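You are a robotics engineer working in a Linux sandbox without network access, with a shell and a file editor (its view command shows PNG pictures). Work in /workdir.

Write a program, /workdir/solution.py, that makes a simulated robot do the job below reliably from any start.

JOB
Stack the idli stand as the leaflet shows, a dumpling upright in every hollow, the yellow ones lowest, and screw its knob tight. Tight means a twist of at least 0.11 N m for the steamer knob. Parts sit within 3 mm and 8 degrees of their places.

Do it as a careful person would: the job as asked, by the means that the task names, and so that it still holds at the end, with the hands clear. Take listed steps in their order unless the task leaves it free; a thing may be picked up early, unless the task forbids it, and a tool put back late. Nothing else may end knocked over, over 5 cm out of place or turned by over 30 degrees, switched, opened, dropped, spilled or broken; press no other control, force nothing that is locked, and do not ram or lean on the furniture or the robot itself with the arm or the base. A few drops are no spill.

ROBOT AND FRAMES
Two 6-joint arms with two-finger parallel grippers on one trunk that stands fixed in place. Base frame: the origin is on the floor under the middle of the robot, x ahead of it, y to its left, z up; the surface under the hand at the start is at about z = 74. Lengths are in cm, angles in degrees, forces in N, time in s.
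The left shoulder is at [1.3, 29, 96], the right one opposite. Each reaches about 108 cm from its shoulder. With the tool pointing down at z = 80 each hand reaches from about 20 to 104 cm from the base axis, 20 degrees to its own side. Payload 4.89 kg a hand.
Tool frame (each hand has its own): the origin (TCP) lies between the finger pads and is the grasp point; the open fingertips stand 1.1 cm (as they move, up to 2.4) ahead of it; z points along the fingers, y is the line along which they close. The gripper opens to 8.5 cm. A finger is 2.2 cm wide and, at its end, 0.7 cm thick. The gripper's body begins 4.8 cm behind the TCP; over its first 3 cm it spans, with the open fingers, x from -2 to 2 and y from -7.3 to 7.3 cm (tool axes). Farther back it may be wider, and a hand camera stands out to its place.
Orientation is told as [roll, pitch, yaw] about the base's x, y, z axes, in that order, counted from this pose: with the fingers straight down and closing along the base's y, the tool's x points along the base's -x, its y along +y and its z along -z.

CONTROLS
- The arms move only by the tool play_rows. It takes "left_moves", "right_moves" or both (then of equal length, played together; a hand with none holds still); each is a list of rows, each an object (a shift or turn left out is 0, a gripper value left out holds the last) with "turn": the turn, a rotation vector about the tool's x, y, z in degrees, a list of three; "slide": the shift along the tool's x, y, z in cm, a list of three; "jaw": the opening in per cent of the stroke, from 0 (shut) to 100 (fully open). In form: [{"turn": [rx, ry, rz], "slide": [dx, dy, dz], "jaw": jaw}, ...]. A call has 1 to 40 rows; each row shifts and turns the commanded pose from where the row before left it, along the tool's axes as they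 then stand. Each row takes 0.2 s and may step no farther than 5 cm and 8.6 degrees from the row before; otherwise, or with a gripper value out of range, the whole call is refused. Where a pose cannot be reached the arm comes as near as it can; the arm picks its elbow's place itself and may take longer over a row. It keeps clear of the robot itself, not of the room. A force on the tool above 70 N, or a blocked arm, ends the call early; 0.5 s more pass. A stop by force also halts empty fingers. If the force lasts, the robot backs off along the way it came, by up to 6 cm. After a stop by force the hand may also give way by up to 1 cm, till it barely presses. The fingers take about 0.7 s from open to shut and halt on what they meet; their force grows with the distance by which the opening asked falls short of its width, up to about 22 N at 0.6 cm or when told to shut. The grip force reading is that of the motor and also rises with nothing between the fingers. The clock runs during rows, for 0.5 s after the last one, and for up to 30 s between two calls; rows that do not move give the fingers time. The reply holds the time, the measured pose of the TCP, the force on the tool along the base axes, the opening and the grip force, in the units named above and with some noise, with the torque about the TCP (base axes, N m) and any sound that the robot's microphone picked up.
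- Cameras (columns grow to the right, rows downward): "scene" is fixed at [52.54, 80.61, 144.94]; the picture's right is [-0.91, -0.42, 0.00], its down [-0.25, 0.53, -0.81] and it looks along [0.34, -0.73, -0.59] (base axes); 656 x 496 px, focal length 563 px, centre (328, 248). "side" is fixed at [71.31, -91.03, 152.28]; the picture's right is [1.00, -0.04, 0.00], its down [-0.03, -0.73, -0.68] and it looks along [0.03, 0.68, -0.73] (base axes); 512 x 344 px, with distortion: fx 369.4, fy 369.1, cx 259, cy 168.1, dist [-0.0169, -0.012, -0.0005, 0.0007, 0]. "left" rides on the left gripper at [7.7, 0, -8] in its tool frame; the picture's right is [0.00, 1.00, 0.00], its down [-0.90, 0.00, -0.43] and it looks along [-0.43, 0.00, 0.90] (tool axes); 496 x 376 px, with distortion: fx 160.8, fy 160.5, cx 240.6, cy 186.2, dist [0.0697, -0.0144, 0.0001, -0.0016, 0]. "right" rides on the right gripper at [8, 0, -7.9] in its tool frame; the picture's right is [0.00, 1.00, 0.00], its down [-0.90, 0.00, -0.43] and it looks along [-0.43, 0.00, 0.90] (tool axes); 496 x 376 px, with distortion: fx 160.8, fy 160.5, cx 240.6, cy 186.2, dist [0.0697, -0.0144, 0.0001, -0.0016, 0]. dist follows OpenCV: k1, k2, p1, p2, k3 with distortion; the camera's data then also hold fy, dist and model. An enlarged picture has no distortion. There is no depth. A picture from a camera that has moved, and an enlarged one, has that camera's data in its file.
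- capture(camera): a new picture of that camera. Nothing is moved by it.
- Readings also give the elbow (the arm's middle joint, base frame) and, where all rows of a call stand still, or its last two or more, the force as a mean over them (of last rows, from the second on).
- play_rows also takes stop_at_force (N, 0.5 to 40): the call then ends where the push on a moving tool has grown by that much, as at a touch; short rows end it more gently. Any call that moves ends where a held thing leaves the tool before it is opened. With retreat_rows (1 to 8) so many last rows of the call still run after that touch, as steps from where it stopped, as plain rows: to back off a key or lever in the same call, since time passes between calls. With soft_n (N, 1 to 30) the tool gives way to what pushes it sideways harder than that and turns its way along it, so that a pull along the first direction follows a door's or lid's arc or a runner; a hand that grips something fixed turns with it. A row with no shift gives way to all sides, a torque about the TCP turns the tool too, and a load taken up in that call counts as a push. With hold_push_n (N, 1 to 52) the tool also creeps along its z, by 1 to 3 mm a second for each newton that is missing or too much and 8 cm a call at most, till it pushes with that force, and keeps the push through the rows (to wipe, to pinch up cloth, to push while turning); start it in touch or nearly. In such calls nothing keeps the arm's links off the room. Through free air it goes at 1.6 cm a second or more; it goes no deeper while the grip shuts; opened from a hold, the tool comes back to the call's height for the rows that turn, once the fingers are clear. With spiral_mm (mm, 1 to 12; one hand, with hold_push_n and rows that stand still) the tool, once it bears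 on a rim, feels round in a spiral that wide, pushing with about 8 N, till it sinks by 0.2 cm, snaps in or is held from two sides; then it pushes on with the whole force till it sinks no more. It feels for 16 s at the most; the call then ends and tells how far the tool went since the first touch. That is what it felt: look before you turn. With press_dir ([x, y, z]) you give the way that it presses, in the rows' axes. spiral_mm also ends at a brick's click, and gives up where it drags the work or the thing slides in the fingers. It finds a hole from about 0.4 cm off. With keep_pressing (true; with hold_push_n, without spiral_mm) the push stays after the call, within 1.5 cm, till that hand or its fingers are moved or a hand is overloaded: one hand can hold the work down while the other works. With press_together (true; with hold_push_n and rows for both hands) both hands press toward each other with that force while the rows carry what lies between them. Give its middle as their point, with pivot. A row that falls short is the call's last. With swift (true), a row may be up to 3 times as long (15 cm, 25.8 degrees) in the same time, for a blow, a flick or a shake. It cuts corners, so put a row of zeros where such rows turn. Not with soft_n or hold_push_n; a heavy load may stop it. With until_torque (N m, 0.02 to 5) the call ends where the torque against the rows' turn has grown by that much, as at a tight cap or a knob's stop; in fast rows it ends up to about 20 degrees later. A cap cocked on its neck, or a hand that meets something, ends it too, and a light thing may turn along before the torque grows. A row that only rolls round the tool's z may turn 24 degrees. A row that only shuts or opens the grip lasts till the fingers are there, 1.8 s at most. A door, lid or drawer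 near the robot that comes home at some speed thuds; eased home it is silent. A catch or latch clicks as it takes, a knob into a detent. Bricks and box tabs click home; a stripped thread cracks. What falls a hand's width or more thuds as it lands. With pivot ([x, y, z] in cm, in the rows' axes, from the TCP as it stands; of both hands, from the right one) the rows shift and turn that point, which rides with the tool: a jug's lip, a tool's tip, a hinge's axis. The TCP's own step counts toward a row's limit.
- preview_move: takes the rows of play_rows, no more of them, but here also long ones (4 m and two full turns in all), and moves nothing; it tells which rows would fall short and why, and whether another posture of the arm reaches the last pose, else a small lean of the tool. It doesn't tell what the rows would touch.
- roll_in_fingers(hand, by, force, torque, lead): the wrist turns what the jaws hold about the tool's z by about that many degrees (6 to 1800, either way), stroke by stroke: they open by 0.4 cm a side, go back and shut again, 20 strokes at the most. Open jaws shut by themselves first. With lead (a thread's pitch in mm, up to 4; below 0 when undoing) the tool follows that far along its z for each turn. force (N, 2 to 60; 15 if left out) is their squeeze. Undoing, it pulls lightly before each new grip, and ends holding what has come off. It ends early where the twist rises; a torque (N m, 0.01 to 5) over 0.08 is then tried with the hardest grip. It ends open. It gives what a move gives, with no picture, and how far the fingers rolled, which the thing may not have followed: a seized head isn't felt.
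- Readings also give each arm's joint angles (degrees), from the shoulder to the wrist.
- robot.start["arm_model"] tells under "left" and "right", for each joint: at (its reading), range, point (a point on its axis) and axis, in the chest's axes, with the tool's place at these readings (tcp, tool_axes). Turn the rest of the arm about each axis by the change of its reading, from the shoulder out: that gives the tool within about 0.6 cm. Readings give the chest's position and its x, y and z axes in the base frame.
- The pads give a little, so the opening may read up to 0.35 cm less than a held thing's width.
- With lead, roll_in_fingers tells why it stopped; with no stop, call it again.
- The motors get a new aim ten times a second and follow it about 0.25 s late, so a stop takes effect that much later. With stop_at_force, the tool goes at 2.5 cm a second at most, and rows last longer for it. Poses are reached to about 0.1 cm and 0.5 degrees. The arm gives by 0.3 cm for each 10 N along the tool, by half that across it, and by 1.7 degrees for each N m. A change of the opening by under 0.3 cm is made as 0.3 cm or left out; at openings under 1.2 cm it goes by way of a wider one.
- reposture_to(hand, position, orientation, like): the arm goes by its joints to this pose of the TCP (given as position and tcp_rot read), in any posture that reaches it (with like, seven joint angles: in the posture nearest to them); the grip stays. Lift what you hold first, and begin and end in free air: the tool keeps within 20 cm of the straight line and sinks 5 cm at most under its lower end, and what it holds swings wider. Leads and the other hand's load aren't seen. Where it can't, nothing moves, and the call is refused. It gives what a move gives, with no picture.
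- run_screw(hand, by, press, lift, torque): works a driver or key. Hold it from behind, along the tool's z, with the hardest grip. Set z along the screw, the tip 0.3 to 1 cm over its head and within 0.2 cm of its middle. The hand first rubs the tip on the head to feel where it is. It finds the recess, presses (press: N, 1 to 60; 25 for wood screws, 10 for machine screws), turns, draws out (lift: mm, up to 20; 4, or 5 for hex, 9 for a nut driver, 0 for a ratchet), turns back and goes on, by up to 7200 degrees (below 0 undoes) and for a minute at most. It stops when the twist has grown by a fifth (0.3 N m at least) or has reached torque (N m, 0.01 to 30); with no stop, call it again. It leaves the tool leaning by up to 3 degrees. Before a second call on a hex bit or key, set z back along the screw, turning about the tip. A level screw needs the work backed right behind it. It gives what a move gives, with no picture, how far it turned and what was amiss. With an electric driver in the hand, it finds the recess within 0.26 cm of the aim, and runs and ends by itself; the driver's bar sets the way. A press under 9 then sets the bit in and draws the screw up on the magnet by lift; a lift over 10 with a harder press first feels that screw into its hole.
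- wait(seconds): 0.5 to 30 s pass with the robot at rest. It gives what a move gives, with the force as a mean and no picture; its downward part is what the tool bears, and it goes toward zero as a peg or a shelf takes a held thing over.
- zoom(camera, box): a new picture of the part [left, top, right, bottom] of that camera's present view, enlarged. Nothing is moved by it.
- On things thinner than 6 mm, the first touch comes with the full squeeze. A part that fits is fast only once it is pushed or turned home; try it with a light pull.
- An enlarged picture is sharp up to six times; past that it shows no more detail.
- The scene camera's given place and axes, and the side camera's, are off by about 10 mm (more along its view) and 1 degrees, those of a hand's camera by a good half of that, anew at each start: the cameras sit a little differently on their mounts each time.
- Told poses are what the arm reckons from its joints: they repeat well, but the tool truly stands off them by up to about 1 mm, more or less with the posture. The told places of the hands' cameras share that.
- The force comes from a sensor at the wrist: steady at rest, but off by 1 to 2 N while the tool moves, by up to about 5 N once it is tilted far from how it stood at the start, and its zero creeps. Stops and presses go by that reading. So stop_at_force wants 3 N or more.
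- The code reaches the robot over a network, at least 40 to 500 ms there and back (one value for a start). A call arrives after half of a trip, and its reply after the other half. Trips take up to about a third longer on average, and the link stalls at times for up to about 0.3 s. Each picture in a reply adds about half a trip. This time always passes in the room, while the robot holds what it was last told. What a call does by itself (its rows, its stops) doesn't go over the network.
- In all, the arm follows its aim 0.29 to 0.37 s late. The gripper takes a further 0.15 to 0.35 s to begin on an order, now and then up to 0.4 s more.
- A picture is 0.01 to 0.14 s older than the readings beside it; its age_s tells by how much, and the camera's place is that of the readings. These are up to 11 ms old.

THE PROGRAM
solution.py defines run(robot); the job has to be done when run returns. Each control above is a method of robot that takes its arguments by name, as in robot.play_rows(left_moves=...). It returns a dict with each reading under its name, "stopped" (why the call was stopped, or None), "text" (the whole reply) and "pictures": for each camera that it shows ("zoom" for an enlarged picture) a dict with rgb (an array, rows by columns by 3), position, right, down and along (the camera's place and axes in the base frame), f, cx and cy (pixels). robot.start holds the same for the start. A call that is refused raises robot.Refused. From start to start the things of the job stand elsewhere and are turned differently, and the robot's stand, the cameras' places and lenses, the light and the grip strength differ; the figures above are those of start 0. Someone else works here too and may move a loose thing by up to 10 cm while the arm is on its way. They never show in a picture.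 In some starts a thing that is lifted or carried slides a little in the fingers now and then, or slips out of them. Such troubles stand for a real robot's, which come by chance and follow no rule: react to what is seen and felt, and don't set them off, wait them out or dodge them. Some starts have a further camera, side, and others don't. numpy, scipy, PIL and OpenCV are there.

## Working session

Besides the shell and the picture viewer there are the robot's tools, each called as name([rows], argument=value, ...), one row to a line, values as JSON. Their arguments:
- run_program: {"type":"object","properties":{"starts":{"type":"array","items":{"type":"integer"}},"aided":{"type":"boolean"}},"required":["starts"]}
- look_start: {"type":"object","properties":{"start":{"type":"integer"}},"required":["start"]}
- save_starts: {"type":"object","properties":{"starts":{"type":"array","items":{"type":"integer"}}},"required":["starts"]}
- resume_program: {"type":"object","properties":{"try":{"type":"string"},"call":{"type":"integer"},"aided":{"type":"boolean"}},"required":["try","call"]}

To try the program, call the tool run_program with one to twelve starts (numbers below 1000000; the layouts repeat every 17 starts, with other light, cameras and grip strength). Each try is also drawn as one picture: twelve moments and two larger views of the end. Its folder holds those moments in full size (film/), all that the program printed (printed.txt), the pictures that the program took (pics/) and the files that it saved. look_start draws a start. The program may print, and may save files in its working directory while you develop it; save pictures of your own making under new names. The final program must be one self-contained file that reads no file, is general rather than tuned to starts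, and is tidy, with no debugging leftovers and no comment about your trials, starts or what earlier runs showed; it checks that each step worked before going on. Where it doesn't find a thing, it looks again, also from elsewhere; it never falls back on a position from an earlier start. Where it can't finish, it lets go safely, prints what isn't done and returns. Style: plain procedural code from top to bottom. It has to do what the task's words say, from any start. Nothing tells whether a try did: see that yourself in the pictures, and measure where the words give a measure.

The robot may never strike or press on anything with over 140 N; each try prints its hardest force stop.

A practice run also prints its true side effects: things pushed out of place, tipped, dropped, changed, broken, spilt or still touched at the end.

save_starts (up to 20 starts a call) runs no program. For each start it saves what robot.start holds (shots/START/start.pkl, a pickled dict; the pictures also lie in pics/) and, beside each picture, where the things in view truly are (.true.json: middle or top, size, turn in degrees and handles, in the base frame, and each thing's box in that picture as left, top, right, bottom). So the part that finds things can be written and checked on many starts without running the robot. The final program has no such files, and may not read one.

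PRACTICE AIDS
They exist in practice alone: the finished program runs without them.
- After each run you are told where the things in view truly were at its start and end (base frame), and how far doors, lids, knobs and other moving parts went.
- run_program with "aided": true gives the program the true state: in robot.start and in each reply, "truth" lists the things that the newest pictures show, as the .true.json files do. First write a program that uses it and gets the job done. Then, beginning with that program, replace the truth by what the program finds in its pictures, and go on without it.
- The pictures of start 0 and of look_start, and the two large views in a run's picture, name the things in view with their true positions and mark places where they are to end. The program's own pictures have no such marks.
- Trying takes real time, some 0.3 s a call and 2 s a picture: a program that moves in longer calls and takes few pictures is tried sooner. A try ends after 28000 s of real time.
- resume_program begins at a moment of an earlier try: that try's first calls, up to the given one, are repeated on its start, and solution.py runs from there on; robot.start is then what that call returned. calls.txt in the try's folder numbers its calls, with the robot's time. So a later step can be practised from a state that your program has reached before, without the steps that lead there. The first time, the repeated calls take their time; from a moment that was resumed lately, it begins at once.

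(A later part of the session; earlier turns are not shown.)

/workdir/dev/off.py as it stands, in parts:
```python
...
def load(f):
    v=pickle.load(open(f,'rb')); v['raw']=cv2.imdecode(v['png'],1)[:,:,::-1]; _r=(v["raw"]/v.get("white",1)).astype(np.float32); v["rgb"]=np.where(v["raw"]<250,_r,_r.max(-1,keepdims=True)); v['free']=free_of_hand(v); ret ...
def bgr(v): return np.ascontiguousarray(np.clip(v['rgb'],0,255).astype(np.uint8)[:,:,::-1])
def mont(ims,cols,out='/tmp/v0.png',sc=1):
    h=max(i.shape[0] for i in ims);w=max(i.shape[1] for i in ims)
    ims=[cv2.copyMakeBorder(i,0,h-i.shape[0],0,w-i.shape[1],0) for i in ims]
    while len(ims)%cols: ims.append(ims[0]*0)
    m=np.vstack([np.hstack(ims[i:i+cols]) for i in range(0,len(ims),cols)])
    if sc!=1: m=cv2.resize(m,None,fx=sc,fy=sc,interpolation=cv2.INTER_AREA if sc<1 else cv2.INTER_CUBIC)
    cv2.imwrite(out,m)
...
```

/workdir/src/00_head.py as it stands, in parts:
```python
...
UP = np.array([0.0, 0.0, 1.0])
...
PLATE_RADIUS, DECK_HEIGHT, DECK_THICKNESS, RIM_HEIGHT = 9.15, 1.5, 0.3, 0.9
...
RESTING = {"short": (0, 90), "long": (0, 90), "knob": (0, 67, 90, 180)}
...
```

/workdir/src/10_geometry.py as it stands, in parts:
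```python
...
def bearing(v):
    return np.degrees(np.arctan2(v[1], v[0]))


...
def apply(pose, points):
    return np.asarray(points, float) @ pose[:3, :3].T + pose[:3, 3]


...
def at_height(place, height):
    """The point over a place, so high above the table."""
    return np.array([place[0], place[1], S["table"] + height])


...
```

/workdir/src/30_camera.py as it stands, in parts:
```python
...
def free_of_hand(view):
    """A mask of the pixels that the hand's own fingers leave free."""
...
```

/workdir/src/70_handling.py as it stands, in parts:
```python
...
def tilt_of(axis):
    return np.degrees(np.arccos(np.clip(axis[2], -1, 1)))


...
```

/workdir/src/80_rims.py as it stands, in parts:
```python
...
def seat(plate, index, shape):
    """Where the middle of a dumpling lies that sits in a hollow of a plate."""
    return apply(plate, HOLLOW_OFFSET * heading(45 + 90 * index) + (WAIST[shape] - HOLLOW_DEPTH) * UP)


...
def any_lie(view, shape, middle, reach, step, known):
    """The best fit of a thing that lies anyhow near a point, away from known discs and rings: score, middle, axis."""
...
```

```bash
cd /workdir; sed -n 1,330p src/80_rims.py
```

```text
# ---------------------------------------------------------------- plates

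def rim_pose(middle, way, side, lean):
    """The pose that grips a level plate's rim at a bearing from its middle, the camera to one side or the other."""
    grip = middle + (PLATE_RADIUS - 0.125) * heading(way) + RIM_GRIP_HEIGHT * UP
    return tool_pose(grip, -side * lean, 0, way - 90 * side, (0, 0, fingertip(0.5) - 0.58))


def strain(hand, pose):
    """How hard a pose is for an arm; infinite if it is out of reach."""
    stretch, twist, _, _ = posture(hand, pose)
    return 6 * max(0, stretch - 75) + max(0, abs(twist) - 140) if reachable(hand, pose) else np.inf


def stack_yaw(tiers):
    """The yaw that some stacked plates have in common."""
    return tiers[0]["yaw"] + np.mean([wrap(tier["yaw"] - tiers[0]["yaw"], 90) for tier in tiers])


def rim_grips(hand, plate, thing):
    """The pose to take a plate and the plate's yaw on the stand, such that there is room at both ends. Or None.

    A gripped plate may settle at any lean to the fingers, so the stand has to be in reach for the least and the most.
    """
    low, high = (at_height(S["foot"]["at"], height) for height in (S["stack"] + DECK_THICKNESS, ROD_HEIGHT + 2.5))
    yaw, home, choices = bearing(plate[:3, 0]), bearing(S["shoulder"][hand] - low), []
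    finals = stack_yaw(S["tiers"]) + np.arange(0, 360, 90) if S["tiers"] else yaw + np.arange(0, 360, 30)
    for side, final, corner in itertools.product((1, -1), finals, np.arange(0, 360, 22.5)):
        if abs(wrap(final + corner - home)) < 80:
            pose = rim_pose(plate[:3, 3], yaw + corner, side, RIM_LEAN)
            cost = strain(hand, pose) + max(strain(hand, rim_pose(high, final + corner, side, lean)) for lean in (3, 29))
            cost += abs(wrap(final + corner - home)) / 2 + abs(wrap(final - yaw)) / 4
            choices += [(cost, pose, side, final, corner)] if cost < np.inf else []
    for enough in (0.8, 0.3):
        for _, pose, side, final, corner in sorted(choices, key=lambda choice: choice[0]):
            ends = [rim_pose(low, final + corner, side, lean) for lean in (3, 29)]
            if min(clearance(hand, end, 2.0, "rod") for end in ends) > 0.3 and room_for(hand, pose, 2.0, thing) > enough:
                return pose, final
    return None


def lying_plate(hand, thing):
    """The pose of a loose plate, which may lean on something, as a hand's camera sees it from above. Or None."""
    middle = at_height(thing["at"], DECK_HEIGHT)
    view = go_and_see(hand, middle, at_height(middle, 36), PLATE_RADIUS + 2)
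    if view is None:
        return None
    guesses = [frame(onto_plane(view, project(view, middle), middle + 0.1 * tilt * UP), tilt * heading(way))
               for tilt in (0, 12, 24, 36) for way in range(0, 360, 45 if tilt else 360)]
    poses = [pose for pose in (plate_pose(view, guess, 3.0, level=False) for guess in guesses) if pose is not None]
    plate, score = track_plate(view, poses) if poses else (None, 0.0)
    trace(view, "lying", len(poses), score, plate is not None and (plate[:3, 3], tilt_of(plate[:3, 2]), bearing(plate[:3, 2])))
    return plate if score > 0.45 else None


def drag_plate(thing, plate, way):
    """Hooks the shut fingers behind a loose plate's rim and draws it over the table, about a given way."""
    middle = plate[:3, 3]
    slope = frame(middle, tilt_of(plate[:3, 2]) * heading(bearing(plate[:3, 2]) + 90))
    for turn, hand in itertools.product((0, 20, -20, 40, -40), hands_for(middle)):
        out = heading(way + turn)
        hooks = [slope @ tool_pose((PLATE_RADIUS - 1.55) * out + 0.2 * UP, 0, 0, way + turn + side, (0, 0, fingertip(0.5)))
                 for side in (90, -90)]
        pose = best_pose(hand, [hook for hook in hooks if reachable(hand, shifted(hook, 6.5 * out))], 0.5, thing)
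        if pose is not None and charted(S["top"], [middle + 11 * out])[0]:
            break
    else:
        raise Failed("there is no room to draw a plate clear")
    travel(hand, pose @ frame((0, 0, -2.5)), opening=0.0)
    if follow(hand, [pose], 0.4, stop_at_force=3.0):
        lift(hand, 0.15)
    follow(hand, [shifted(S["aim"][hand], 6.5 * out)], 0.4, stop_at_force=10.0)
    trace(look(hand, middle + 6 * out, 14), "dragged", hand, turn, reading(hand, "force"))
    move(hand, [shifted(S["aim"][hand], -0.4 * out), shifted(S["aim"][hand], 4 * UP - 0.8 * out)], 0.4)
    scan(hand, middle + 6 * out, 22)


def level_plates():
    """Draws clear the loose plates that lean on something or lie under the edge of the stacked ones."""
    for _ in range(4):
        for thing in listed("plate"):
            plate = lying_plate(hands_for(thing["at"])[0], thing)
            if plate is not None and tilt_of(plate[:3, 2]) > 3:
                drag_plate(thing, plate, bearing(plate[:3, 2]))
                break
            if plate is not None and S["tiers"] and span(plate[:3, 3], S["foot"]["at"]) < 2 * PLATE_RADIUS:
                drag_plate(thing, plate, bearing(plate[:3, 3] - S["foot"]["at"]))
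                break
        else:
            return


def take_plate():
    """Picks up a plate by its rim. Returns the hand and the plate's yaw on the stand."""
    thing, _ = find("plate")
    for hand in sorted(HANDS, key=lambda hand: span(S["shoulder"][hand], thing["at"]) - (10 if hand == "left" else 0)):
        middle = at_height(thing["at"], DECK_HEIGHT)
        view = go_and_see(hand, middle, at_height(middle, 34), PLATE_RADIUS + 1)
        plate = view and plate_pose(view, frame(middle), 2.0)
        if plate is None:
            continue
        plate = frame(onto_plane(view, project(view, plate[:3, 3]), middle), bearing(plate[:3, 0]) * UP)
        grip = rim_grips(hand, plate, thing)
        trace(view, "plate", plate[:3, 3], bearing(plate[:3, 0]), grip and grip[1])
        if grip is not None:
            break
    else:
        raise Failed("a plate cannot be gripped")
    pose, yaw = grip
    travel(hand, pose @ frame((0, 0, -3.0)), opening=2.0)
    view = look(hand, plate[:3, 3], PLATE_RADIUS)
    seen = plate_pose(view, plate, 0.8, turns=[-3, 0, 3])
    trace(view, "before grip", None if seen is None else seen[:3, 3] - plate[:3, 3])
    if seen is None:
        raise Failed("the plate has moved")
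    touch_free(hand, shifted(pose, seen[:3, 3] - plate[:3, 3]))
    set_jaw(hand, 0.0)
    S["held"][hand] = {"shape": "plate", "pose": np.linalg.inv(pose_of(hand)) @ seen, "from": seen}
    drop_from_list(thing)
    lift(hand, 3.5, 1.0)
    plate_in_hand(hand)
    return hand, yaw


def plate_in_hand(hand):
    """Sees anew how the held plate lies in the fingers, and returns its pose."""
    check_grip(hand)
    held, tips = S["held"][hand]["pose"], np.array([0, 0, fingertip(0.5)])
    view = look(hand, apply(pose_of(hand), held[:3, 3]), PLATE_RADIUS)
    for rolls, turns in (([0], [0]), (range(-12, 13, 3), range(-9, 10, 3))):
        guesses = [view["tool"] @ frame(tips, (hinge, roll, 0)) @ frame(-tips) @ held @ frame(turn=turn * UP)
                   for hinge in range(-30, 31, 2) for roll in rolls for turn in turns]
        seen, score = track_plate(view, guesses)
        trace(view, "in hand", score, turn_of(np.linalg.inv(view["tool"] @ held) @ seen), opening_of(hand), reading(hand, "grasp_force"))
        if score > 0.48:
            S["held"][hand]["pose"] = held = np.linalg.inv(view["tool"]) @ seen
            S["load"][hand] = apply(held, [PLATE_RADIUS * ring / 6 * heading(way) - DECK_HEIGHT * UP
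                                           for ring in range(1, 7) for way in range(0, 360, 60 // ring)])
            return seen
    raise Failed("the plate is not seen in the hand")


def holding(hand, place, yaw):
    """The pose of the tool that has the held plate level at a place."""
    return frame(place, yaw * UP) @ np.linalg.inv(S["held"][hand]["pose"])


def put_plate_back(hand):
    """Lays the held plate down where it was taken from."""
    plate = S["held"][hand]["from"]
    carry(hand, holding(hand, plate[:3, 3] + 3 * UP, bearing(plate[:3, 0])), 1.7)
    plate_in_hand(hand)
    follow(hand, [holding(hand, plate[:3, 3], bearing(plate[:3, 0]))], 0.5, stop_at_force=6.0)
    let_go(hand, 2.0, -3.5 * S["aim"][hand][:3, 2])


def centre_plate(hand, tip, yaw):
    """Brings the held plate's hole over the rod's tip, as the other hand's camera sees both."""
    hover = tip + 1.0 * UP
    carry(hand, holding(hand, hover + 2 * UP, yaw), 1.7)
    plate_in_hand(hand)
    move(hand, [holding(hand, hover, yaw)], 1.0)
    for _ in range(4):
        plate = pose_of(hand) @ S["held"][hand]["pose"]
        view = look(other_hand(hand), plate[:3, 3], PLATE_RADIUS - 1)
        shifts = itertools.product(np.arange(-0.6, 0.7, 0.15), np.arange(-0.6, 0.7, 0.15), [0])
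        seen, score = track_plate(view, [shifted(plate, shift) for shift in shifts], 0.05)
        hole = onto_plane(view, project(view, seen[:3, 3]), plate[:3, 3])
        trace(view, "watch", score, hole - tip, seen[2, 3] - plate[2, 3], turn_of(np.linalg.inv(plate) @ seen))
        if score < 0.4:
            raise Failed("the plate is not seen over the rod")
        if span(hole, tip) < 0.04:
            return
        move(hand, [shifted(S["aim"][hand], (tip - hole) * [1, 1, 0])])


def lower_plate(hand, tip, yaw):
    """Lets the held plate down the rod, and levels it anew if it turns in the fingers. False if it is not on the rod."""
    for _ in range(4):
        plate = plate_in_hand(hand)
        deck = at_height(plate[:3, 3], S["stack"] + DECK_THICKNESS + 0.05)
        trace(None, "plate down", plate[:3, 3] - deck, tilt_of(plate[:3, 2]))
        if plate[2, 3] > tip[2] - 0.9:
            return False
        if plate[2, 3] < deck[2] + 0.5:
            break
        park(other_hand(hand))
        follow(hand, [holding(hand, plate[:3, 3], yaw), holding(hand, deck, yaw)], 0.5, stop_at_force=6.0)
    return True


def thread_plate():
    """Threads a plate on the rod while the other hand watches from above, and lets it down on the stack."""
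    hand, yaw = take_plate()
    for _ in range(4):
        hover = holding(hand, at_height(S["foot"]["at"], ROD_HEIGHT + 2.5), yaw)
        over_stand(other_hand(hand), ROD_HEIGHT + 27, [hover, raised(hover), S["aim"][hand]])
        if span(holding(hand, S["foot"]["at"], yaw)[:3, 3], hover[:3, 3]) > 1.5:
            park(other_hand(hand))
            continue
        tip = see_tip(other_hand(hand))
        centre_plate(hand, tip, yaw)
        stopped = follow(hand, [shifted(S["aim"][hand], -2.7 * UP)], 0.3, stop_at_force=4.0)
        if not stopped and lower_plate(hand, tip, yaw):
            let_go(hand, 2.0, -3.5 * S["aim"][hand][:3, 2])
            return
        lift(hand, 4.0, 1.0)
        carry(hand, shifted(hover, 13 * heading(bearing(hover[:3, 3] - tip))), 1.7)
    raise Failed("the plate did not go on the rod")


def top_plate(view, deck, yaws):
    """The pose of the plate that lies on the stand at a height, or None."""
    middle = at_height(S["foot"]["at"], deck)
    shifts = list(itertools.product((-0.25, 0, 0.25), (-0.25, 0, 0.25), [0]))
    seen, score = track_plate(view, [frame(middle + shift, yaw * UP) for yaw in yaws for shift in shifts], 0.1, 70)
    trace(view, "top plate", score, seen[:3, 3] - middle, bearing(seen[:3, 0]), tilt_of(seen[:3, 2]))
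    if score < min(0.33 + 0.25 * np.linalg.norm(seen[:3, 3] - middle), 0.5) or abs(seen[2, 3] - middle[2]) > 1.0:
        return None
    return shifted(seen, onto_plane(view, project(view, seen[:3, 3]), middle) - seen[:3, 3])


def plate_is_on():
    """Whether a new plate lies on the stack, as its steam holes show. Notes it as a tier."""
    hand, deck = hands_for(S["foot"]["at"])[0], S["stack"] + DECK_THICKNESS
    middle = at_height(S["foot"]["at"], deck)
    view = go_and_see(hand, middle, at_height(middle, ROD_HEIGHT + 22), PLATE_RADIUS + 1)
    plate = view and plate_pose(view, frame(middle), 2.0)
    trace(view, "plate on", plate is not None and (plate[:3, 3] - middle, bearing(plate[:3, 0])))
    if plate is None or abs(plate[2, 3] - middle[2]) > 1.0:
        return False
    S["tiers"].append({"deck": deck, "yaw": bearing(plate[:3, 0]), "filled": [], "askew": []})
    S["stack"] = deck
    return True


# ---------------------------------------------------------------- dumplings

def see_top_plate(hand):
    """A picture of the top plate from where the hand is, and that plate's pose."""
    tier = S["tiers"][-1]
    for turns in (range(-6, 7, 2), range(-44, 45, 2)):
        view = look(hand, at_height(S["foot"]["at"], tier["deck"]), PLATE_RADIUS)
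        plate = top_plate(view, tier["deck"], tier["yaw"] + np.array(turns))
        if plate is not None:
            tier["yaw"], S["foot"]["at"] = bearing(plate[:3, 0]), plate[:3, 3]
            return view, plate
        see_stand(hand)
    raise Failed("the plate on the stand is not seen")


def seat(plate, index, shape):
    """Where the middle of a dumpling lies that sits in a hollow of a plate."""
    return apply(plate, HOLLOW_OFFSET * heading(45 + 90 * index) + (WAIST[shape] - HOLLOW_DEPTH) * UP)


def release_in_hollow(hand, index):
    """Lowers the held dumpling from above into a hollow, lets it go and draws the hand up."""
    held = S["held"][hand]
    _, plate = see_top_plate(hand)
    check_grip(hand)
    pose = shifted(S["aim"][hand], seat(plate, index, held["shape"]) + RELEASE_HEIGHT * UP - apply(pose_of(hand), held["point"]))
    move(hand, [shifted(pose, 1.5 * UP)], 1.5)
    if not follow(hand, [pose], 0.4, stop_at_force=3.5):
        follow(hand, [pose])
    let_go(hand, SOFT_GRIP + 0.45, 3.5 * UP)
    move(hand, [shifted(S["aim"][hand], 3 * UP)], opening=STROKE)


def camera_over(point, radius):
    """The hand whose camera looks down on a point of the stand. One goes there if none is."""
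    for hand in HANDS:
        if span((pose_of(hand) @ mount_of(hand))[:3, 3], point) < 2 and in_sight(hand, pose_of(hand), point, radius):
            return hand
    for hand in hands_for(point):
        pose = viewpoint(hand, point, at_height(point, ROD_HEIGHT + 13 + 1.5 * radius), radius)
        if pose is not None:
            travel(hand, pose, opening=STROKE)
            return hand
    raise Failed("no hand can look down on the stand")


def in_hollow(hand, kind, index):
    """The upright dumpling that a hand's camera sees in a hollow from where it is, and how far off the middle. Or None."""
    middle = seat(see_top_plate(hand)[1], index, kind)
    view = look(hand, middle, 3.6)
    if kind == "round":
        seen, score = silhouette(view, kind, middle, UP, 0.8)
        seen = onto_plane(view, project(view, seen), middle)
        upright = score > 0.55 and sample(hues(view["rgb"])["yellow"].astype(np.uint8), project(view, seen)[None, None]).all()
    else:
        seen, score = pleats(view, middle, 0.8)
        upright = score > 0.24
    trace(view, "set", middle, seen - middle, score, upright)
    return ({"kind": kind, "shape": kind, "axis": UP, "at": seen}, span(seen, middle)) if upright else None


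def lift_off_plate(thing, way):
    """Takes a dumpling from the top plate, with a finger on either side of a way if there is room. Returns the hand."""
    opening = SOFT_GRIP + 0.55
    for askew, pitch, hand in itertools.product((0.1, 0.35, 0.7, 1.1), (LEAN, 50), hands_for(thing["at"])):
        poses = all_round(thing["at"] + RELEASE_HEIGHT * UP, pitch, GRIP_POINT[thing["shape"]], way)
        pose = best_pose(hand, [pose for pose in poses if abs(pose[:3, 1] @ heading(way)) < askew], opening, "hollow", least=0.0)
        if pose is not None:
            break
    else:
        raise Failed("there is no room to grip a dumpling on the plate")
    travel(hand, shifted(pose, 3.5 * UP), opening=opening)
    seen = sight(hand, thing["shape"], thing["at"], thing["axis"])
    pose, thing["at"] = shifted(pose, seen - thing["at"]), seen
    move(hand, [shifted(pose, 2 * UP)])
    if follow(hand, [pose], 0.3, stop_at_force=3.0):
        lift(hand, 0.1)
    grasp(hand, thing)
    S["held"][hand]["pitch"] = pitch
    check_grip(hand)
    lift(hand, 4.5, 1.5)
    return hand


def blind(view, place, radius, inner=0.0):
    """Leaves a level disc or ring out of a view."""
    around = np.array([heading(a) for a in range(0, 360, 5)])
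    cv2.fillPoly(view["free"], [project(view, place + r * around).astype(np.int32) for r in (radius, inner)], 0)


def any_lie(view, shape, middle, reach, step, known):
    """The best fit of a thing that lies anyhow near a point, away from known discs and rings: score, middle, axis."""
```

```bash
cd /workdir; sed -n 330,610p src/80_rims.py
```

```text
    """The best fit of a thing that lies anyhow near a point, away from known discs and rings: score, middle, axis."""
    for ring in known:
        blind(view, *ring)
    fits = [(*silhouette(view, shape, middle, axis, reach, 0.06), axis) for axis in [UP] + tilted_axes(step)]
    seen, score, axis = max(fits, key=lambda fit: fit[1])
    return score, onto_plane(view, project(view, seen), middle), axis


def stray_on_plate(kind):
    """A dumpling that lies on the top plate and is not noted as set, or None."""
    tier = S["tiers"][-1]
    middle = at_height(S["foot"]["at"], tier["deck"] + 0.5)
    hand = camera_over(middle, PLATE_RADIUS)
    view, plate = see_top_plate(hand)
    known = [(seat(plate, index, kind), 2.3) for index in tier["filled"] + tier["askew"]]
    for _ in range(4):
        place = any_lie(view, kind, plate[:3, 3] + 0.5 * UP, PLATE_RADIUS - 1.5, 20, known)[1]
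        rise = np.clip(0.6 * (min(span(place, hollow(index)) for index in range(4)) - 0.9), 0, HOLLOW_DEPTH)
        place = onto_plane(view, project(view, place), place + rise * UP)
        close = look(hand, place, 3.6)
        score, place, axis = any_lie(close, kind, place, 0.6, 8, known)
        trace(close, "stray", score, apply(np.linalg.inv(plate), place), tilt_of(axis), bearing(axis), fullness(close, kind, place))
        if score > 0.55 and fullness(close, kind, place) > 0.9:
            return {"kind": kind, "shape": kind, "axis": axis, "at": place - 0.3 * UP}
        known.append((place, 2.3))
    return None


def clear_plate(kind):
    """If the table holds fewer dumplings than are left to set, takes those that lie astray off the top plate."""
    tier = S["tiers"][-1]
    wanted = 4 * LAYERS[len(S["tiers"]) - 1:].count(kind) - len(tier["filled"] + tier["askew"])
    for _ in range(6 if len(listed(kind)) < wanted else 0):
        thing = stray_on_plate(kind)
        if thing is None:
            return
        hand = lift_off_plate(thing, bearing(thing["axis"]))
        check_grip(hand)
        put_down(hand, free_spots(hand, 5.0) or free_spots(hand, 3.0))


def set_dumpling(kind, index):
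    """Fetches a dumpling and sets it into a hollow of the top plate."""
    hand = fetch(kind, (LEAN, 50), hollow(index), "hollow")
    held, place = S["held"][hand], hollow(index) + (WAIST[kind] + RELEASE_HEIGHT) * UP
    pose = best_pose(hand, all_round(place, held["pitch"], held["point"]), SOFT_GRIP + 0.45, "hollow", least=-0.15)
    if pose is None:
        raise Failed("there is no room to set a dumpling into its hollow")
    carry(hand, shifted(pose, 4 * UP))
    release_in_hollow(hand, index)


def centre_dumpling(kind, index):
    """Makes sure that a dumpling sits upright in a hollow, and sets it anew while it is off the middle."""
    for allowed in (0.2, 0.21, 0.23, 0.25, np.inf):
        found = in_hollow(camera_over(hollow(index), 3.6), kind, index)
        if found is None:
            raise Failed("a dumpling does not sit upright in its hollow")
        if found[1] < allowed:
            return
        release_in_hollow(lift_off_plate(found[0], bearing(found[0]["at"] - hollow(index))), index)


def fill_plate(kind):
    """Centres the dumplings that sit askew in the top plate, and sets one into each empty hollow."""
    tier = S["tiers"][-1]
    if S["attempt"]:
        clear_plate(kind)
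    for index in sorted((0, 2, 1, 3), key=lambda index: index not in tier["askew"]):
        if index not in tier["filled"]:
            if index not in tier["askew"]:
                set_dumpling(kind, index)
            centre_dumpling(kind, index)
            tier["filled"].append(index)
            S["slid"] = 0
            checkpoint("d%dp%d" % (len(tier["filled"]), len(S["tiers"])))


def plate_is_full(kind):
    """Whether a dumpling sits upright in the middle of each hollow of the top plate. Notes where one does or sits askew."""
    tier, centred, askew = S["tiers"][-1], [], []
    for index in (3, 0, 1, 2):
        found = in_hollow(camera_over(hollow(index), 3.6), kind, index)
        if found is not None:
            (centred if found[1] < (0.27 + 0.02 * S["attempt"] if index in tier["filled"] else 0.22) else askew).append(index)
    tier.update(filled=centred, askew=askew)
    return len(centred) == 4


def parts_missing():
    """Whether the table holds fewer spacers and knobs than are left to put on."""
    parts = listed("spacer", "knob", "stray")
    count = sum(all(span(thing["at"], other["at"]) > 3 for other in parts[:index]) for index, thing in enumerate(parts))
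    return count < len(LAYERS) + 2 - len(S["tiers"]) - (S["stack"] > S["tiers"][-1]["deck"])


def part_on_plate():
    """A spacer or the knob that has fallen on the top plate, or None. The dumplings, the rod and the rim are left out."""
    hand, fits = camera_over(at_height(S["foot"]["at"], S["tiers"][-1]["deck"]), PLATE_RADIUS), []
    view, plate = see_top_plate(hand)
    known = [(seat(plate, index, "round"), 2.05) for index in range(4)]
    known += [(at_height(plate[:3, 3], S["stack"]), 1.8), (plate[:3, 3], 2 * PLATE_RADIUS, PLATE_RADIUS - 0.3)]
    save_quiet(view, "fallentop", plate, S["stack"])
    for shape in RESTING:
        place = any_lie(view, shape, plate[:3, 3] + 1.1 * UP, PLATE_RADIUS - 0.8, 20, known)[1]
        close = look(hand, place, 4.2)
        score, place, axis = any_lie(close, shape, place, 0.6, 8, known)
        place = onto_plane(close, project(close, place), plate[:3, 3] + (depth_below(shape, axis) - 0.15) * UP)
        trace(close, "fallen", shape, score, apply(np.linalg.inv(plate), place), tilt_of(axis), bearing(axis))
        if score > 0.57 and min(span(place, ring[0]) for ring in known) > 2.0:
            fits.append((score, {"kind": kind_of(shape), "shape": shape, "axis": axis, "at": place}))
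    return max(fits, key=lambda fit: fit[0], default=(0, None))[1]


def grip_on_plate(thing):
    """A hand, a pose and the width to grip a part on the top plate, by its sides or its ends, clear of the rim."""
    shape, axis, choices = thing["shape"], thing["axis"], []
    length, lying = np.vstack(PROFILES[shape])[:, 1].max(), abs(axis[2]) < 0.7
    middle = thing["at"] + (length / 2 - WAIST[shape]) * axis
    for turn, pitch, aside in itertools.product(range(0, 360, 90 if lying else 15), PITCHES[1::2], (0, -0.5, 0.5)):
        width = length if lying and turn % 180 else WIDTH[shape]
        pose = tool_pose(middle, 0, pitch, bearing(axis) + turn, (aside, 0, fingertip(width) - 0.7))
        points = apply(pose, np.vstack([hand_points(width), hand_points(width + 1.0)])) - at_height(S["foot"]["at"], 0)
        floor = S["tiers"][-1]["deck"] + 0.1 + RIM_HEIGHT * (np.hypot(*points[:, :2].T) > PLATE_RADIUS - 0.5)
        rise = max(0.0, (floor - points[:, 2]).max())
        for hand in HANDS:
            room = room_for(hand, shifted(pose, rise * UP), width + 1.0, "hollow")
            cost = rise + abs(aside) / 2 + abs(pitch) / 100 + strain(hand, pose) / 200 - 3 * min(room, 0.3)
            choices += [(cost, hand, shifted(pose, rise * UP), width)] if room > -0.3 else []
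    if not choices:
        raise Failed("there is no room to grip a %s on the plate" % NAMES[shape])
    trace(None, "plate grip", [(round(c[0], 2), c[1], angles_of(c[1], c[2]), c[3]) for c in sorted(choices, key=lambda choice: choice[0])[:2]])
    return min(choices, key=lambda choice: choice[0])[1:]


def fish_out(thing):
    """Takes a part from the top plate and puts it on the table."""
    hand, pose, width = grip_on_plate(thing)
    travel(hand, shifted(pose, 3 * UP), opening=width + 1.0)
    save_quiet(look(hand, thing["at"], 5), "fishing")
    if follow(hand, [pose], 0.3, stop_at_force=3.0):
        lift(hand, 0.1)
    grasp(hand, thing, width - 0.9)
    S["held"][hand]["width"] = np.clip(opening_of(hand), width - 0.1, width + 0.7)
    save_quiet(look(hand, thing["at"], 5), "fishing")
    if follow(hand, [shifted(S["aim"][hand], 4.5 * UP)], 0.3, stop_at_force=4.0):
        let_go(hand, width + 1.0, 4 * UP)
        raise Failed("a part on the plate does not come free")
    check_grip(hand)
    put_down(hand, free_spots(hand, 5.0) or free_spots(hand, 3.0))


def mend_plate():
    """Sees to it that no part lies on the top plate, and that its dumplings still sit as they were set."""
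    kind, thing = LAYERS[len(S["tiers"]) - 1], part_on_plate() if parts_missing() else None
    if thing is not None:
        fish_out(thing)
    if not plate_is_full(kind):
        fill_plate(kind)
        if not plate_is_full(kind):
            raise Failed("the dumplings of the top plate are out of place")


# ---------------------------------------------------------------- the knob

def push(hand, force, rows=({},) * 5, **options):
    """Plays rows while the tool pushes ahead with a force."""
    note(hand, S["robot"].play_rows(**{hand + "_moves": list(rows)}, hold_push_n=force, **options))


def feel_down(hand, pose):
    """Lowers the held knob from a pose till it bears on something. Returns the tool's height there."""
    move(hand, [shifted(S["aim"][hand], UP * max(0.0, pose[2, 3] + 0.3 - S["aim"][hand][2, 3])), shifted(pose, 0.3 * UP)], 1.5)
    move(hand, [pose])
    follow(hand, [shifted(pose, -1.5 * UP)], 0.15, stop_at_force=3.5)
    push(hand, 5)
    trace(None, "feel", pose_of(hand)[:3, 3] - pose[:3, 3], reading(hand, "force"))
    return pose_of(hand)[2, 3]


def roll_knob(hand, by):
    """Rolls the knob along its thread. True if it has become hard to turn."""
    stopped = note(hand, S["robot"].roll_in_fingers(hand=hand, by=by, force=20, torque=0.15, lead=LEAD * np.sign(by)))
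    trace(None, "roll", S["reply"]["text"].split("fingers rolled")[-1].replace("\n", " "), pose_of(hand)[:3, 3])
    return stopped


def start_knob():
    """Sets the knob on the rod, makes sure that it sinks over the tip, and gives it its first turns."""
    hand = fetch("knob", (0,), at_height(S["foot"]["at"], ROD_HEIGHT - 3), "rod")
    point = S["held"][hand]["point"]
    for _ in range(3):
        poses = all_round(at_height(S["foot"]["at"], ROD_HEIGHT + WAIST["knob"] + 1.5), 0, point + [3.5, 0, 0])
        efforts = [strain(hand, pose) + strain(hand, pose @ frame((3.5, 0, 0))) + abs(posture(hand, pose)[1]) / 9
                   for pose in poses]
        carry(hand, poses[np.argmin(efforts)])
        check_grip(hand)
        if see_stand(hand):
            break
    else:
        raise Failed("the stand was not found")
    tip, middle = see_tip(hand), apply(pose_of(hand), point)
    view = look(hand, middle, 3.0)
    seen, score = silhouette(view, "knob", middle, UP, 0.8)
    trace(view, "held knob", (seen - middle) @ pose_of(hand)[:3, :3], score, point)
    if score < 0.3 or np.linalg.norm(seen - middle) > 0.35:
        raise Failed("the knob does not sit straight in the fingers")
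    pose = shifted(S["aim"][hand], tip + (WAIST["knob"] + 0.5) * UP - middle)
    on_tip = feel_down(hand, pose @ frame((0, 0.6, 0)))
    if feel_down(hand, pose) > on_tip - 0.15:
        push(hand, 8, spiral_mm=3)
        trace(None, "spiral", pose_of(hand)[:3, 3] - pose[:3, 3], reading(hand, "force"))
        if pose_of(hand)[2, 3] > on_tip - 0.15:
            raise Failed("the knob did not go on the rod")
    roll_knob(hand, 600)
    let_go(hand, WIDTH["knob"] + 1.7, 3.5 * UP)


def knob_height():
    """How far the knob stands above the top spacer, seen at a slant. None if it is not on the rod."""
    hand = hands_for(S["foot"]["at"])[0]
    middle = at_height(S["foot"]["at"], S["stack"] + WAIST["knob"])
    eye = middle + 20 * heading(bearing(S["shoulder"][hand] - middle)) + 18 * UP
    if go_and_see(hand, middle, eye, PLATE_RADIUS, pitches=(-15, -30, 0)) is None:
        raise Failed("the knob cannot be seen from the side")
    middle = at_height(see_top_plate(hand)[1][:3, 3], S["stack"] + WAIST["knob"])
    view = look(hand, middle, 3.4)
    seen, score = silhouette(view, "knob", middle + 0.3 * UP, UP, 0.7)
    seen = onto_plane(view, project(view, seen), middle, heading(bearing(eye - middle)))
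    trace(view, "knob height", seen - middle, score)
    return seen[2] - middle[2] if score > 0.45 else None


def knob_is_on():
    return knob_height() is not None


def tighten_knob():
    """Screws the knob down. For the last twist the hand presses on it, so that the stand does not turn along."""
    hand = min(HANDS, key=lambda hand: knob_stretch(hand, S["foot"]["at"]))
    over_stand(hand)
    middle = at_height(S["foot"]["at"], S["stack"] + 0.4 + WAIST["knob"])
    pose = min(all_round(middle, 0, GRIP_POINT["knob"]), key=lambda pose: abs(posture(hand, pose)[1]))
    travel(hand, shifted(pose, 2.5 * UP), opening=WIDTH["knob"] + 1.7)
    view = look(hand, middle, 3.4)
    seen, score = silhouette(view, "knob", middle, UP, 0.9)
    trace(view, "knob there", (seen - middle) @ pose[:3, :3], score)
    if score < 0.35 or np.linalg.norm(seen - middle) > 0.6:
        raise Failed("the knob is not on the rod")
    touch_free(hand, pose)
    if S["attempt"]:
        roll_knob(hand, -270)
    S["twist"] = 0.0
    if any(roll_knob(hand, 900) for _ in range(4)):
        if posture(hand, pose_of(hand))[1] < -40:
            move(hand, [S["aim"][hand] @ frame(turn=-90 * UP)])
        rest = reading(hand, "torque")[2]
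        set_jaw(hand, 0.0)
        if abs(opening_of(hand) - WIDTH["knob"]) > 0.5:
            let_go(hand, WIDTH["knob"] + 1.7, 4 * UP)
            raise Failed("the fingers missed the knob")
        push(hand, 12)
        for _ in range(10):
            push(hand, 12, [{"turn": [0, 0, 2.5]}] * 3)
            S["twist"] = reading(hand, "torque")[2] - rest
            trace(None, "twist", S["twist"], rest, reading(hand, "force"))
            if S["twist"] > FINAL_TWIST:
                break
    let_go(hand, WIDTH["knob"] + 1.7, 4 * UP)


def knob_is_tight():
    height = knob_height() if S.get("twist", 0.0) > FINAL_TWIST else None
    return height is not None and height < 0.35
```

```bash
cd /workdir; cat dev/off.py; ls runs/*/v*fallentop.pkl; cat dev/sum.sh; cat dev/build.sh
```

```text
import glob,pickle,sys,json,os
_src=''.join(open(f).read() for f in sorted(glob.glob('/workdir/src/*.py')))
exec(compile(_src,'src','exec'))
drift=checkpoint=trace=save_quiet=lambda *a:None
np.set_printoptions(precision=2,suppress=True,linewidth=200)
S.update(table=74.0,things=[],tiers=[],stack=1.2,load={h:np.zeros((0,3)) for h in HANDS},shoulder={'left':np.array([1.3,29,96]),'right':np.array([1.3,-29,96])})
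def load(f):
    v=pickle.load(open(f,'rb')); v['raw']=cv2.imdecode(v['png'],1)[:,:,::-1]; _r=(v["raw"]/v.get("white",1)).astype(np.float32); v["rgb"]=np.where(v["raw"]<250,_r,_r.max(-1,keepdims=True)); v['free']=free_of_hand(v); return v
def bgr(v): return np.ascontiguousarray(np.clip(v['rgb'],0,255).astype(np.uint8)[:,:,::-1])
def mont(ims,cols,out='/tmp/v0.png',sc=1):
    h=max(i.shape[0] for i in ims);w=max(i.shape[1] for i in ims)
    ims=[cv2.copyMakeBorder(i,0,h-i.shape[0],0,w-i.shape[1],0) for i in ims]
    while len(ims)%cols: ims.append(ims[0]*0)
    m=np.vstack([np.hstack(ims[i:i+cols]) for i in range(0,len(ims),cols)])
    if sc!=1: m=cv2.resize(m,None,fx=sc,fy=sc,interpolation=cv2.INTER_AREA if sc<1 else cv2.INTER_CUBIC)
    cv2.imwrite(out,m)
def lastrun(): return sorted(glob.glob('/workdir/runs/*'),key=os.path.getmtime)[-1]
STARTS=(17,18,19,20,21,22,23,24,27,28,29,30)
def cload(st,name):
    v=load('/workdir/runs/009_start%d/%s.pkl'%(st,name)); err,w=pickle.load(open('/workdir/dev/cal.pkl','rb'))[st,v['hand']]
    v['camera']=v['told']@err; v['rgb']=v['rgb']/w.astype(np.float32); v['free']=free_of_hand(v); return v
def truth(st): return pickle.load(open('/workdir/runs/009_start%d/truth.pkl'%st,'rb'))
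runs/057_start173/v009_fallentop.pkl
runs/057_start173/v053_fallentop.pkl
runs/057_start173/v065_fallentop.pkl
runs/058_start173/v009_fallentop.pkl
runs/058_start173/v042_fallentop.pkl
runs/058_start173/v074_fallentop.pkl
runs/058_start173/v109_fallentop.pkl
#!/bin/bash
# usage: sum.sh RUNPREFIX
for d in /workdir/runs/$1_*; do echo "== $(basename $d) last: $(grep CHECKPOINT $d/log.txt | tail -1 | cut -d' ' -f2,3,5)"; grep FAILED $d/log.txt | cut -c1-170 | sed 's/FAILED //'; done
#!/bin/bash
cd /workdir
if [ -z "$1" ]; then python3 dev/strip.py; exit; fi
cat src/*.py dev/dbg.py > solution.py; for f in "$@"; do cat dev/$f.py >> solution.py; done
python3 -c "import ast;ast.parse(open('solution.py').read())"
```

```bash
cd /workdir; cat > /tmp/q1.py <<'E'
exec(open('/workdir/dev/off.py').read())
ims=[]
for f in sorted(glob.glob('/workdir/runs/*/v*fallentop.pkl')):
    v=load(f); plate,stack=v['args']
    im=bgr(v)
    for name,dr,rim in (('old',2.05,[(plate[:3,3],2*PLATE_RADIUS,PLATE_RADIUS-0.3)]),('new',1.9,[(plate[:3,3]+0.9*UP,2*PLATE_RADIUS,PLATE_RADIUS-0.15)]),('none',1.9,[])):
        w=dict(v,free=free_of_hand(v))
        known=[(seat(plate,i,'round'),dr) for i in range(4)]+[(at_height(plate[:3,3],stack),1.8)]+rim
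        out=[]
        for shape in RESTING:
            sc,place,axis=any_lie(w,shape,plate[:3,3]+1.1*UP,PLATE_RADIUS-0.8,20,known)
            sc,place,axis=any_lie(w,shape,place,0.6,8,known)
            l=apply(np.linalg.inv(plate),place)
            out.append('%s %.2f r%.1f a%d t%d'%(shape,sc,np.hypot(*l[:2]),bearing(l),tilt_of(axis)))
        print(f[14:],name,out)
    ims.append(im)
mont(ims,4,sc=0.8)
E
python3 /tmp/q1.py
```

```text
Still running in the background as job /tmp/bash_jobs.1000/bfcacb9fb6f4 (pid 13783).
```

```bash
cat /tmp/bash_jobs.1000/bfcacb9fb6f4/stdout /tmp/bash_jobs.1000/bfcacb9fb6f4/stderr; top -bn1 | head -15
```

```text
top - 01:59:09 up 18:32,  0 users,  load average: 1.02, 0.94, 0.71
Tasks: 82 total, 2 running, 80 sleep, 0 d-sleep, 0 stopped, 0 zombie
%Cpu(s): 46.3 us,  7.3 sy,  0.0 ni, 46.3 id,  0.0 wa,  0.0 hi,  0.0 si,  0.0 st 
MiB Mem :   3984.7 total,   3355.4 free,    467.0 used,    458.1 buff/cache     
MiB Swap:      0.0 total,      0.0 free,      0.0 used.   3517.7 avail Mem 

  PID USER      PR  NI    VIRT    RES    SHR S  %CPU  %MEM     TIME+ COMMAND
13786 agent     20   0  599532 132216  56636 R 104.1   3.2   9:50.58 python3.13
    1 root      10 -10   68024  14920  10036 S   0.0   0.4   5:17.77 process_a+
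    2 root      20   0       0      0      0 S   0.0   0.0   0:00.01 kthreadd
    3 root      20   0       0      0      0 S   0.0   0.0   0:00.00 pool_work+
    4 root       0 -20       0      0      0 I   0.0   0.0   0:00.00 kworker/R+
    5 root       0 -20       0      0      0 I   0.0   0.0   0:00.00 kworker/R+
    6 root       0 -20       0      0      0 I   0.0   0.0   0:00.00 kworker/R+
    7 root       0 -20       0      0      0 I   0.0   0.0   0:00.00 kworker/R+
```

```bash
cat /tmp/bash_jobs.1000/bfcacb9fb6f4/stdout /tmp/bash_jobs.1000/bfcacb9fb6f4/stderr
```

```text
057_start173/v009_fallentop.pkl old ['short 0.46 r6.5 a-178 t136', 'long 0.63 r5.8 a-164 t96', 'knob 0.39 r5.8 a148 t152']
057_start173/v009_fallentop.pkl new ['short 0.46 r6.5 a-178 t136', 'long 0.66 r5.9 a-164 t96', 'knob 0.40 r6.0 a146 t144']
057_start173/v009_fallentop.pkl none ['short 0.46 r6.5 a-178 t136', 'long 0.66 r5.9 a-164 t96', 'knob 0.40 r6.0 a146 t144']
057_start173/v053_fallentop.pkl old ['short 0.42 r7.0 a168 t31', 'long 0.45 r7.2 a88 t152', 'knob 0.40 r6.8 a174 t80']
057_start173/v053_fallentop.pkl new ['short 0.44 r7.4 a165 t136', 'long 0.44 r7.4 a160 t136', 'knob 0.41 r6.8 a174 t80']
057_start173/v053_fallentop.pkl none ['short 0.44 r7.3 a165 t144', 'long 0.43 r7.3 a-111 t56', 'knob 0.41 r6.8 a174 t80']
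057_start173/v065_fallentop.pkl old ['short 0.44 r6.6 a-124 t152', 'long 0.51 r6.7 a-125 t152', 'knob 0.48 r6.0 a-121 t152']
057_start173/v065_fallentop.pkl new ['short 0.48 r7.4 a165 t144', 'long 0.54 r6.7 a-125 t152', 'knob 0.50 r5.9 a-120 t144']
057_start173/v065_fallentop.pkl none ['short 0.48 r7.4 a165 t144', 'long 0.54 r6.7 a-125 t152', 'knob 0.50 r5.9 a-120 t144']
058_start173/v009_fallentop.pkl old ['short 0.51 r5.3 a-179 t64', 'long 0.50 r5.7 a177 t48', 'knob 0.48 r6.9 a166 t96']
058_start173/v009_fallentop.pkl new ['short 0.51 r5.3 a-179 t64', 'long 0.70 r7.4 a-167 t55', 'knob 0.50 r7.0 a171 t88']
058_start173/v009_fallentop.pkl none ['short 0.51 r5.3 a-179 t64', 'long 0.74 r7.7 a-169 t88', 'knob 0.51 r7.1 a166 t104']
058_start173/v042_fallentop.pkl old ['short 0.49 r7.2 a166 t152', 'long 0.50 r7.2 a-166 t48', 'knob 0.46 r6.9 a166 t96']
058_start173/v042_fallentop.pkl new ['short 0.51 r7.0 a168 t40', 'long 0.71 r7.4 a-167 t55', 'knob 0.50 r7.0 a172 t88']
058_start173/v042_fallentop.pkl none ['short 0.50 r7.7 a-152 t31', 'long 0.75 r7.8 a-166 t48', 'knob 0.50 r7.1 a172 t88']
058_start173/v074_fallentop.pkl old ['short 0.48 r7.2 a166 t152', 'long 0.49 r7.2 a-167 t55', 'knob 0.42 r3.9 a58 t152']
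058_start173/v074_fallentop.pkl new ['short 0.51 r7.0 a168 t40', 'long 0.73 r7.4 a-167 t55', 'knob 0.49 r7.0 a171 t88']
058_start173/v074_fallentop.pkl none ['short 0.51 r7.0 a168 t40', 'long 0.73 r7.8 a-169 t88', 'knob 0.49 r7.6 a169 t72']
058_start173/v109_fallentop.pkl old ['short 0.49 r5.2 a-179 t64', 'long 0.54 r7.6 a-155 t48', 'knob 0.46 r6.9 a166 t96']
058_start173/v109_fallentop.pkl new ['short 0.51 r7.0 a168 t40', 'long 0.73 r7.4 a-167 t55', 'knob 0.48 r7.0 a166 t96']
058_start173/v109_fallentop.pkl none ['short 0.51 r7.7 a-152 t136', 'long 0.76 r7.8 a-169 t88', 'knob 0.51 r7.0 a166 t96']
```

View /tmp/v0.png

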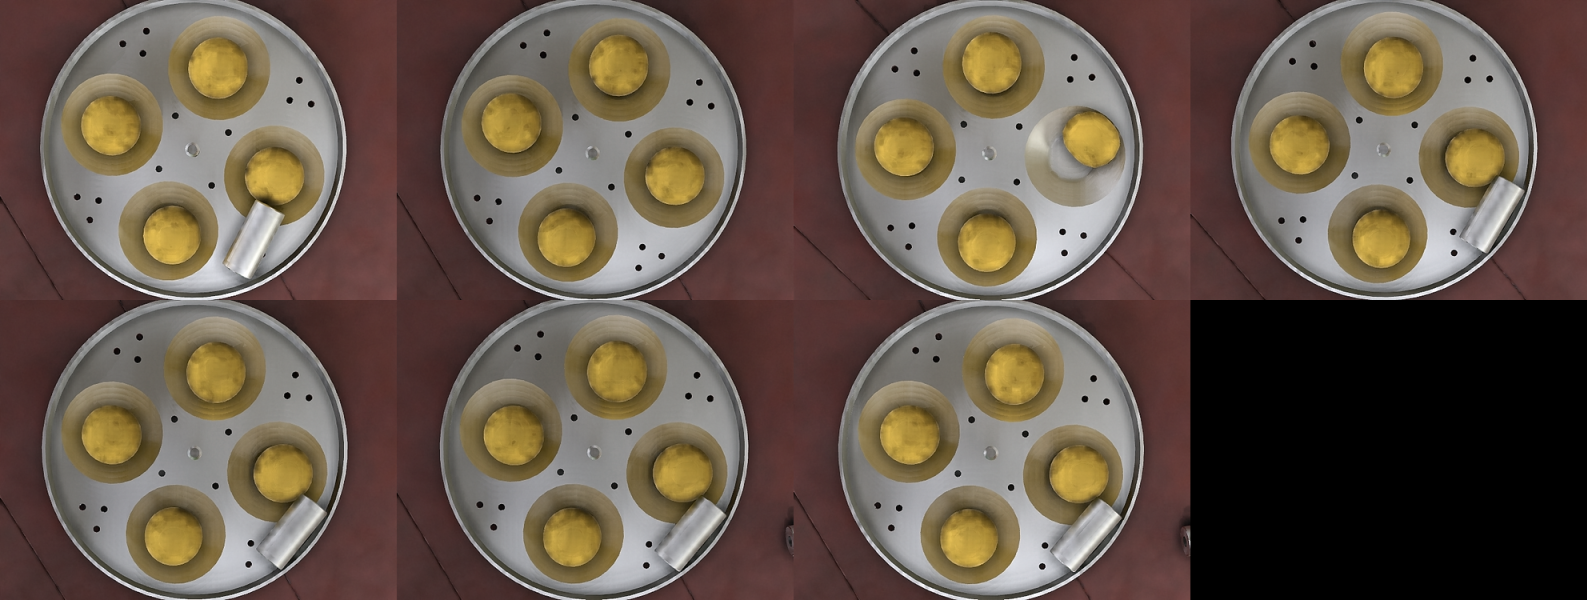

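```bash
cd /workdir; ls runs/054_start170 | grep -n "top" | tail -5; grep -n "CHECKPOINT" runs/054_start170/log.txt | cut -c1-100 | tail -22; sed -n 1,60p dev/dbg.py; cat dev/t8.py dev/t9.py
```

```text
332:v454_top_plate.pkl
334:v457_top_plate.pkl
336:v460_top_plate.pkl
348:v482_top_plate.pkl
352:v492_top_plate.pkl
64:72 c201 t366 CHECKPOINT d1p1
80:94 c254 t454 CHECKPOINT d2p1
90:107 c285 t508 CHECKPOINT d3p1
119:142 c377 t656 CHECKPOINT d4p1
128:151 c388 t661 CHECKPOINT full1
139:164 c415 t708 CHECKPOINT spacer_2
155:180 c447 t765 CHECKPOINT plate_2
172:203 c503 t870 CHECKPOINT d1p2
189:226 c556 t958 CHECKPOINT d2p2
200:240 c587 t1015 CHECKPOINT d3p2
260:312 c762 t1308 CHECKPOINT d4p2
273:325 c773 t1314 CHECKPOINT full2
296:341 c801 t1364 CHECKPOINT spacer_3
312:357 c833 t1427 CHECKPOINT plate_3
323:371 c864 t1482 CHECKPOINT d1p3
334:385 c894 t1531 CHECKPOINT d2p3
345:399 c924 t1580 CHECKPOINT d3p3
356:413 c954 t1628 CHECKPOINT d4p3
369:426 c965 t1634 CHECKPOINT full3
380:439 c992 t1677 CHECKPOINT spacer_4
422:484 c1100 t1895 CHECKPOINT knob
432:494 c1118 t2034 CHECKPOINT tightening


import pickle, time, os
np.set_printoptions(precision=2,suppress=True,linewidth=200,legacy='1.25')
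D={'n':0,'calls':0,'log':None}
def save(view,name,**kw):
    if view is None: return
    v={k:x for k,x in view.items() if k not in('rgb','free','raw')}; v.update(kw); v['white']=S['white'][view['hand']].copy()
    v['png']=cv2.imencode('.png',view['raw'][:,:,::-1])[1]
    pickle.dump(v,open(name+'.pkl','wb'))
def fmt(a):
    if isinstance(a,(float,np.floating)): return '%.2f'%a
    if isinstance(a,tuple): return ' '.join(fmt(x) for x in a)
    return str(a)
def trace(view,name,*args):
    D['n']+=1
    save(view,'v%03d_%s'%(D['n'],name.replace(' ','_')),args=args)
    if D['log'] is None: D['log']=open('log.txt','w')
    D['log'].write('%d c%d t%.0f %s %s\n'%(D['n'],D['calls'],S['reply'].get('time_s',0),name,fmt(args))); D['log'].flush()
def save_quiet(view,name,*args):
    D['n']+=1; save(view,'v%03d_%s'%(D['n'],name.replace(' ','_')),args=args)
class Counting:
    def __init__(s,r): s.r=r; s.start=r.start; s.Refused=r.Refused
    def __getattr__(s,n):
        f=getattr(s.r,n)
        def g(**k):
            D['calls']+=1; r=f(**k)
            if 'truth' in r: D['truth']=r['truth']
            if r.get('stopped') or 'sound' in r.get('text','').lower(): trace(None,'REPLY',n,str(r.get('stopped'))[:70],[l for l in r['text'].split('\n') if 'sound' in l.lower()],[(r.get(h+'_opening'),r.get(h+'_grasp_force'),r.get(h+'_force')) for h in HANDS])
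            return r
        return g
def checkpoint(name):
    st={k:v for k,v in S.items() if k not in('robot','reply') and not isinstance(k,tuple)}
    st['lens']={h:{k:(v if k!='rgb' else v[:,:,:1]*0) for k,v in S['robot'].start['pictures'][h].items()} for h in HANDS}
    pickle.dump((st,D['calls']),open('state_%s.pkl'%name,'wb')); trace(None,'CHECKPOINT',name)
def restore(robot,path):
    st,calls=pickle.load(open(path,'rb')); S.clear(); S.update(st); S.setdefault('held',{}); S['robot']=Counting(robot); D['calls']=calls
    S['robot'].start=dict(robot.start,pictures=st['lens']); S['reply']=S['robot'].wait(seconds=0.5)
def drift(hand):
    off=np.linalg.inv(S["aim"][hand])@pose_of(hand)
    if D.get('dl') is None: D['dl']=open('drift.txt','w')
    import sys; fr=sys._getframe(2); names=[]
    while fr and len(names)<3: names.append(fr.f_code.co_name); fr=fr.f_back
    D['dl'].write('%d %s %.2f %.2f %s %s\n'%(D['calls'],hand,np.linalg.norm(off[:3,3]),np.linalg.norm(turn_of(off)),off[:3,3],' '.join(names))); D['dl'].flush()

def drop_test(shape,DROPS,height=19.5):
    for k,(r,a) in enumerate(DROPS):
        try:
            S["attempt"]=1
            for _ in range(4):
                thing,hand=find(shape); examine(hand,thing)
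                if thing["shape"]==shape: break
            hand,pose=any_grip(thing); take(hand,thing,pose)
            held=S["held"][hand]
            goal=best_pose(hand,all_round(at_height(S["foot"]["at"]+r*heading(a),height),30,held["point"]),3.0,"rod",least=-1)
            carry(hand,goal); let_go(hand,6.0,3*UP)
            hand=camera_over(at_height(S["foot"]["at"],13),PLATE_RADIUS)
            trace(look(hand,at_height(S["foot"]["at"],S["tiers"][-1]["deck"]),12),"dropped",r,a)
        except TROUBLES as e:
            print(k,e); trace(None,"FAILED",e); empty_hands()
        for S["attempt"] in range(1,3):
            try:
                empty_hands()
                take_stock(survey_views()); trace(None,"stock",[(t["kind"][:2],t["at"].round()[:2]) for t in S["things"] if t["kind"] not in DUMPLINGS])
                mend_plate(); break
            except TROUBLES as e:
                print(k,e); trace(None,"FAILED",e,__import__("traceback").format_exc()[-300:] if not isinstance(e,Failed) else "")
        else: break

def run(robot):
    restore(robot,'/workdir/runs/054_start173/state_full1.pkl')
    drop_test("long",[(6,-100),(7,180),(3,20),(4,100),(5,-20)],22)
    drop_test("short",[(6,-100),(7,180),(3,20),(5,100),(5,-20)],20)
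```

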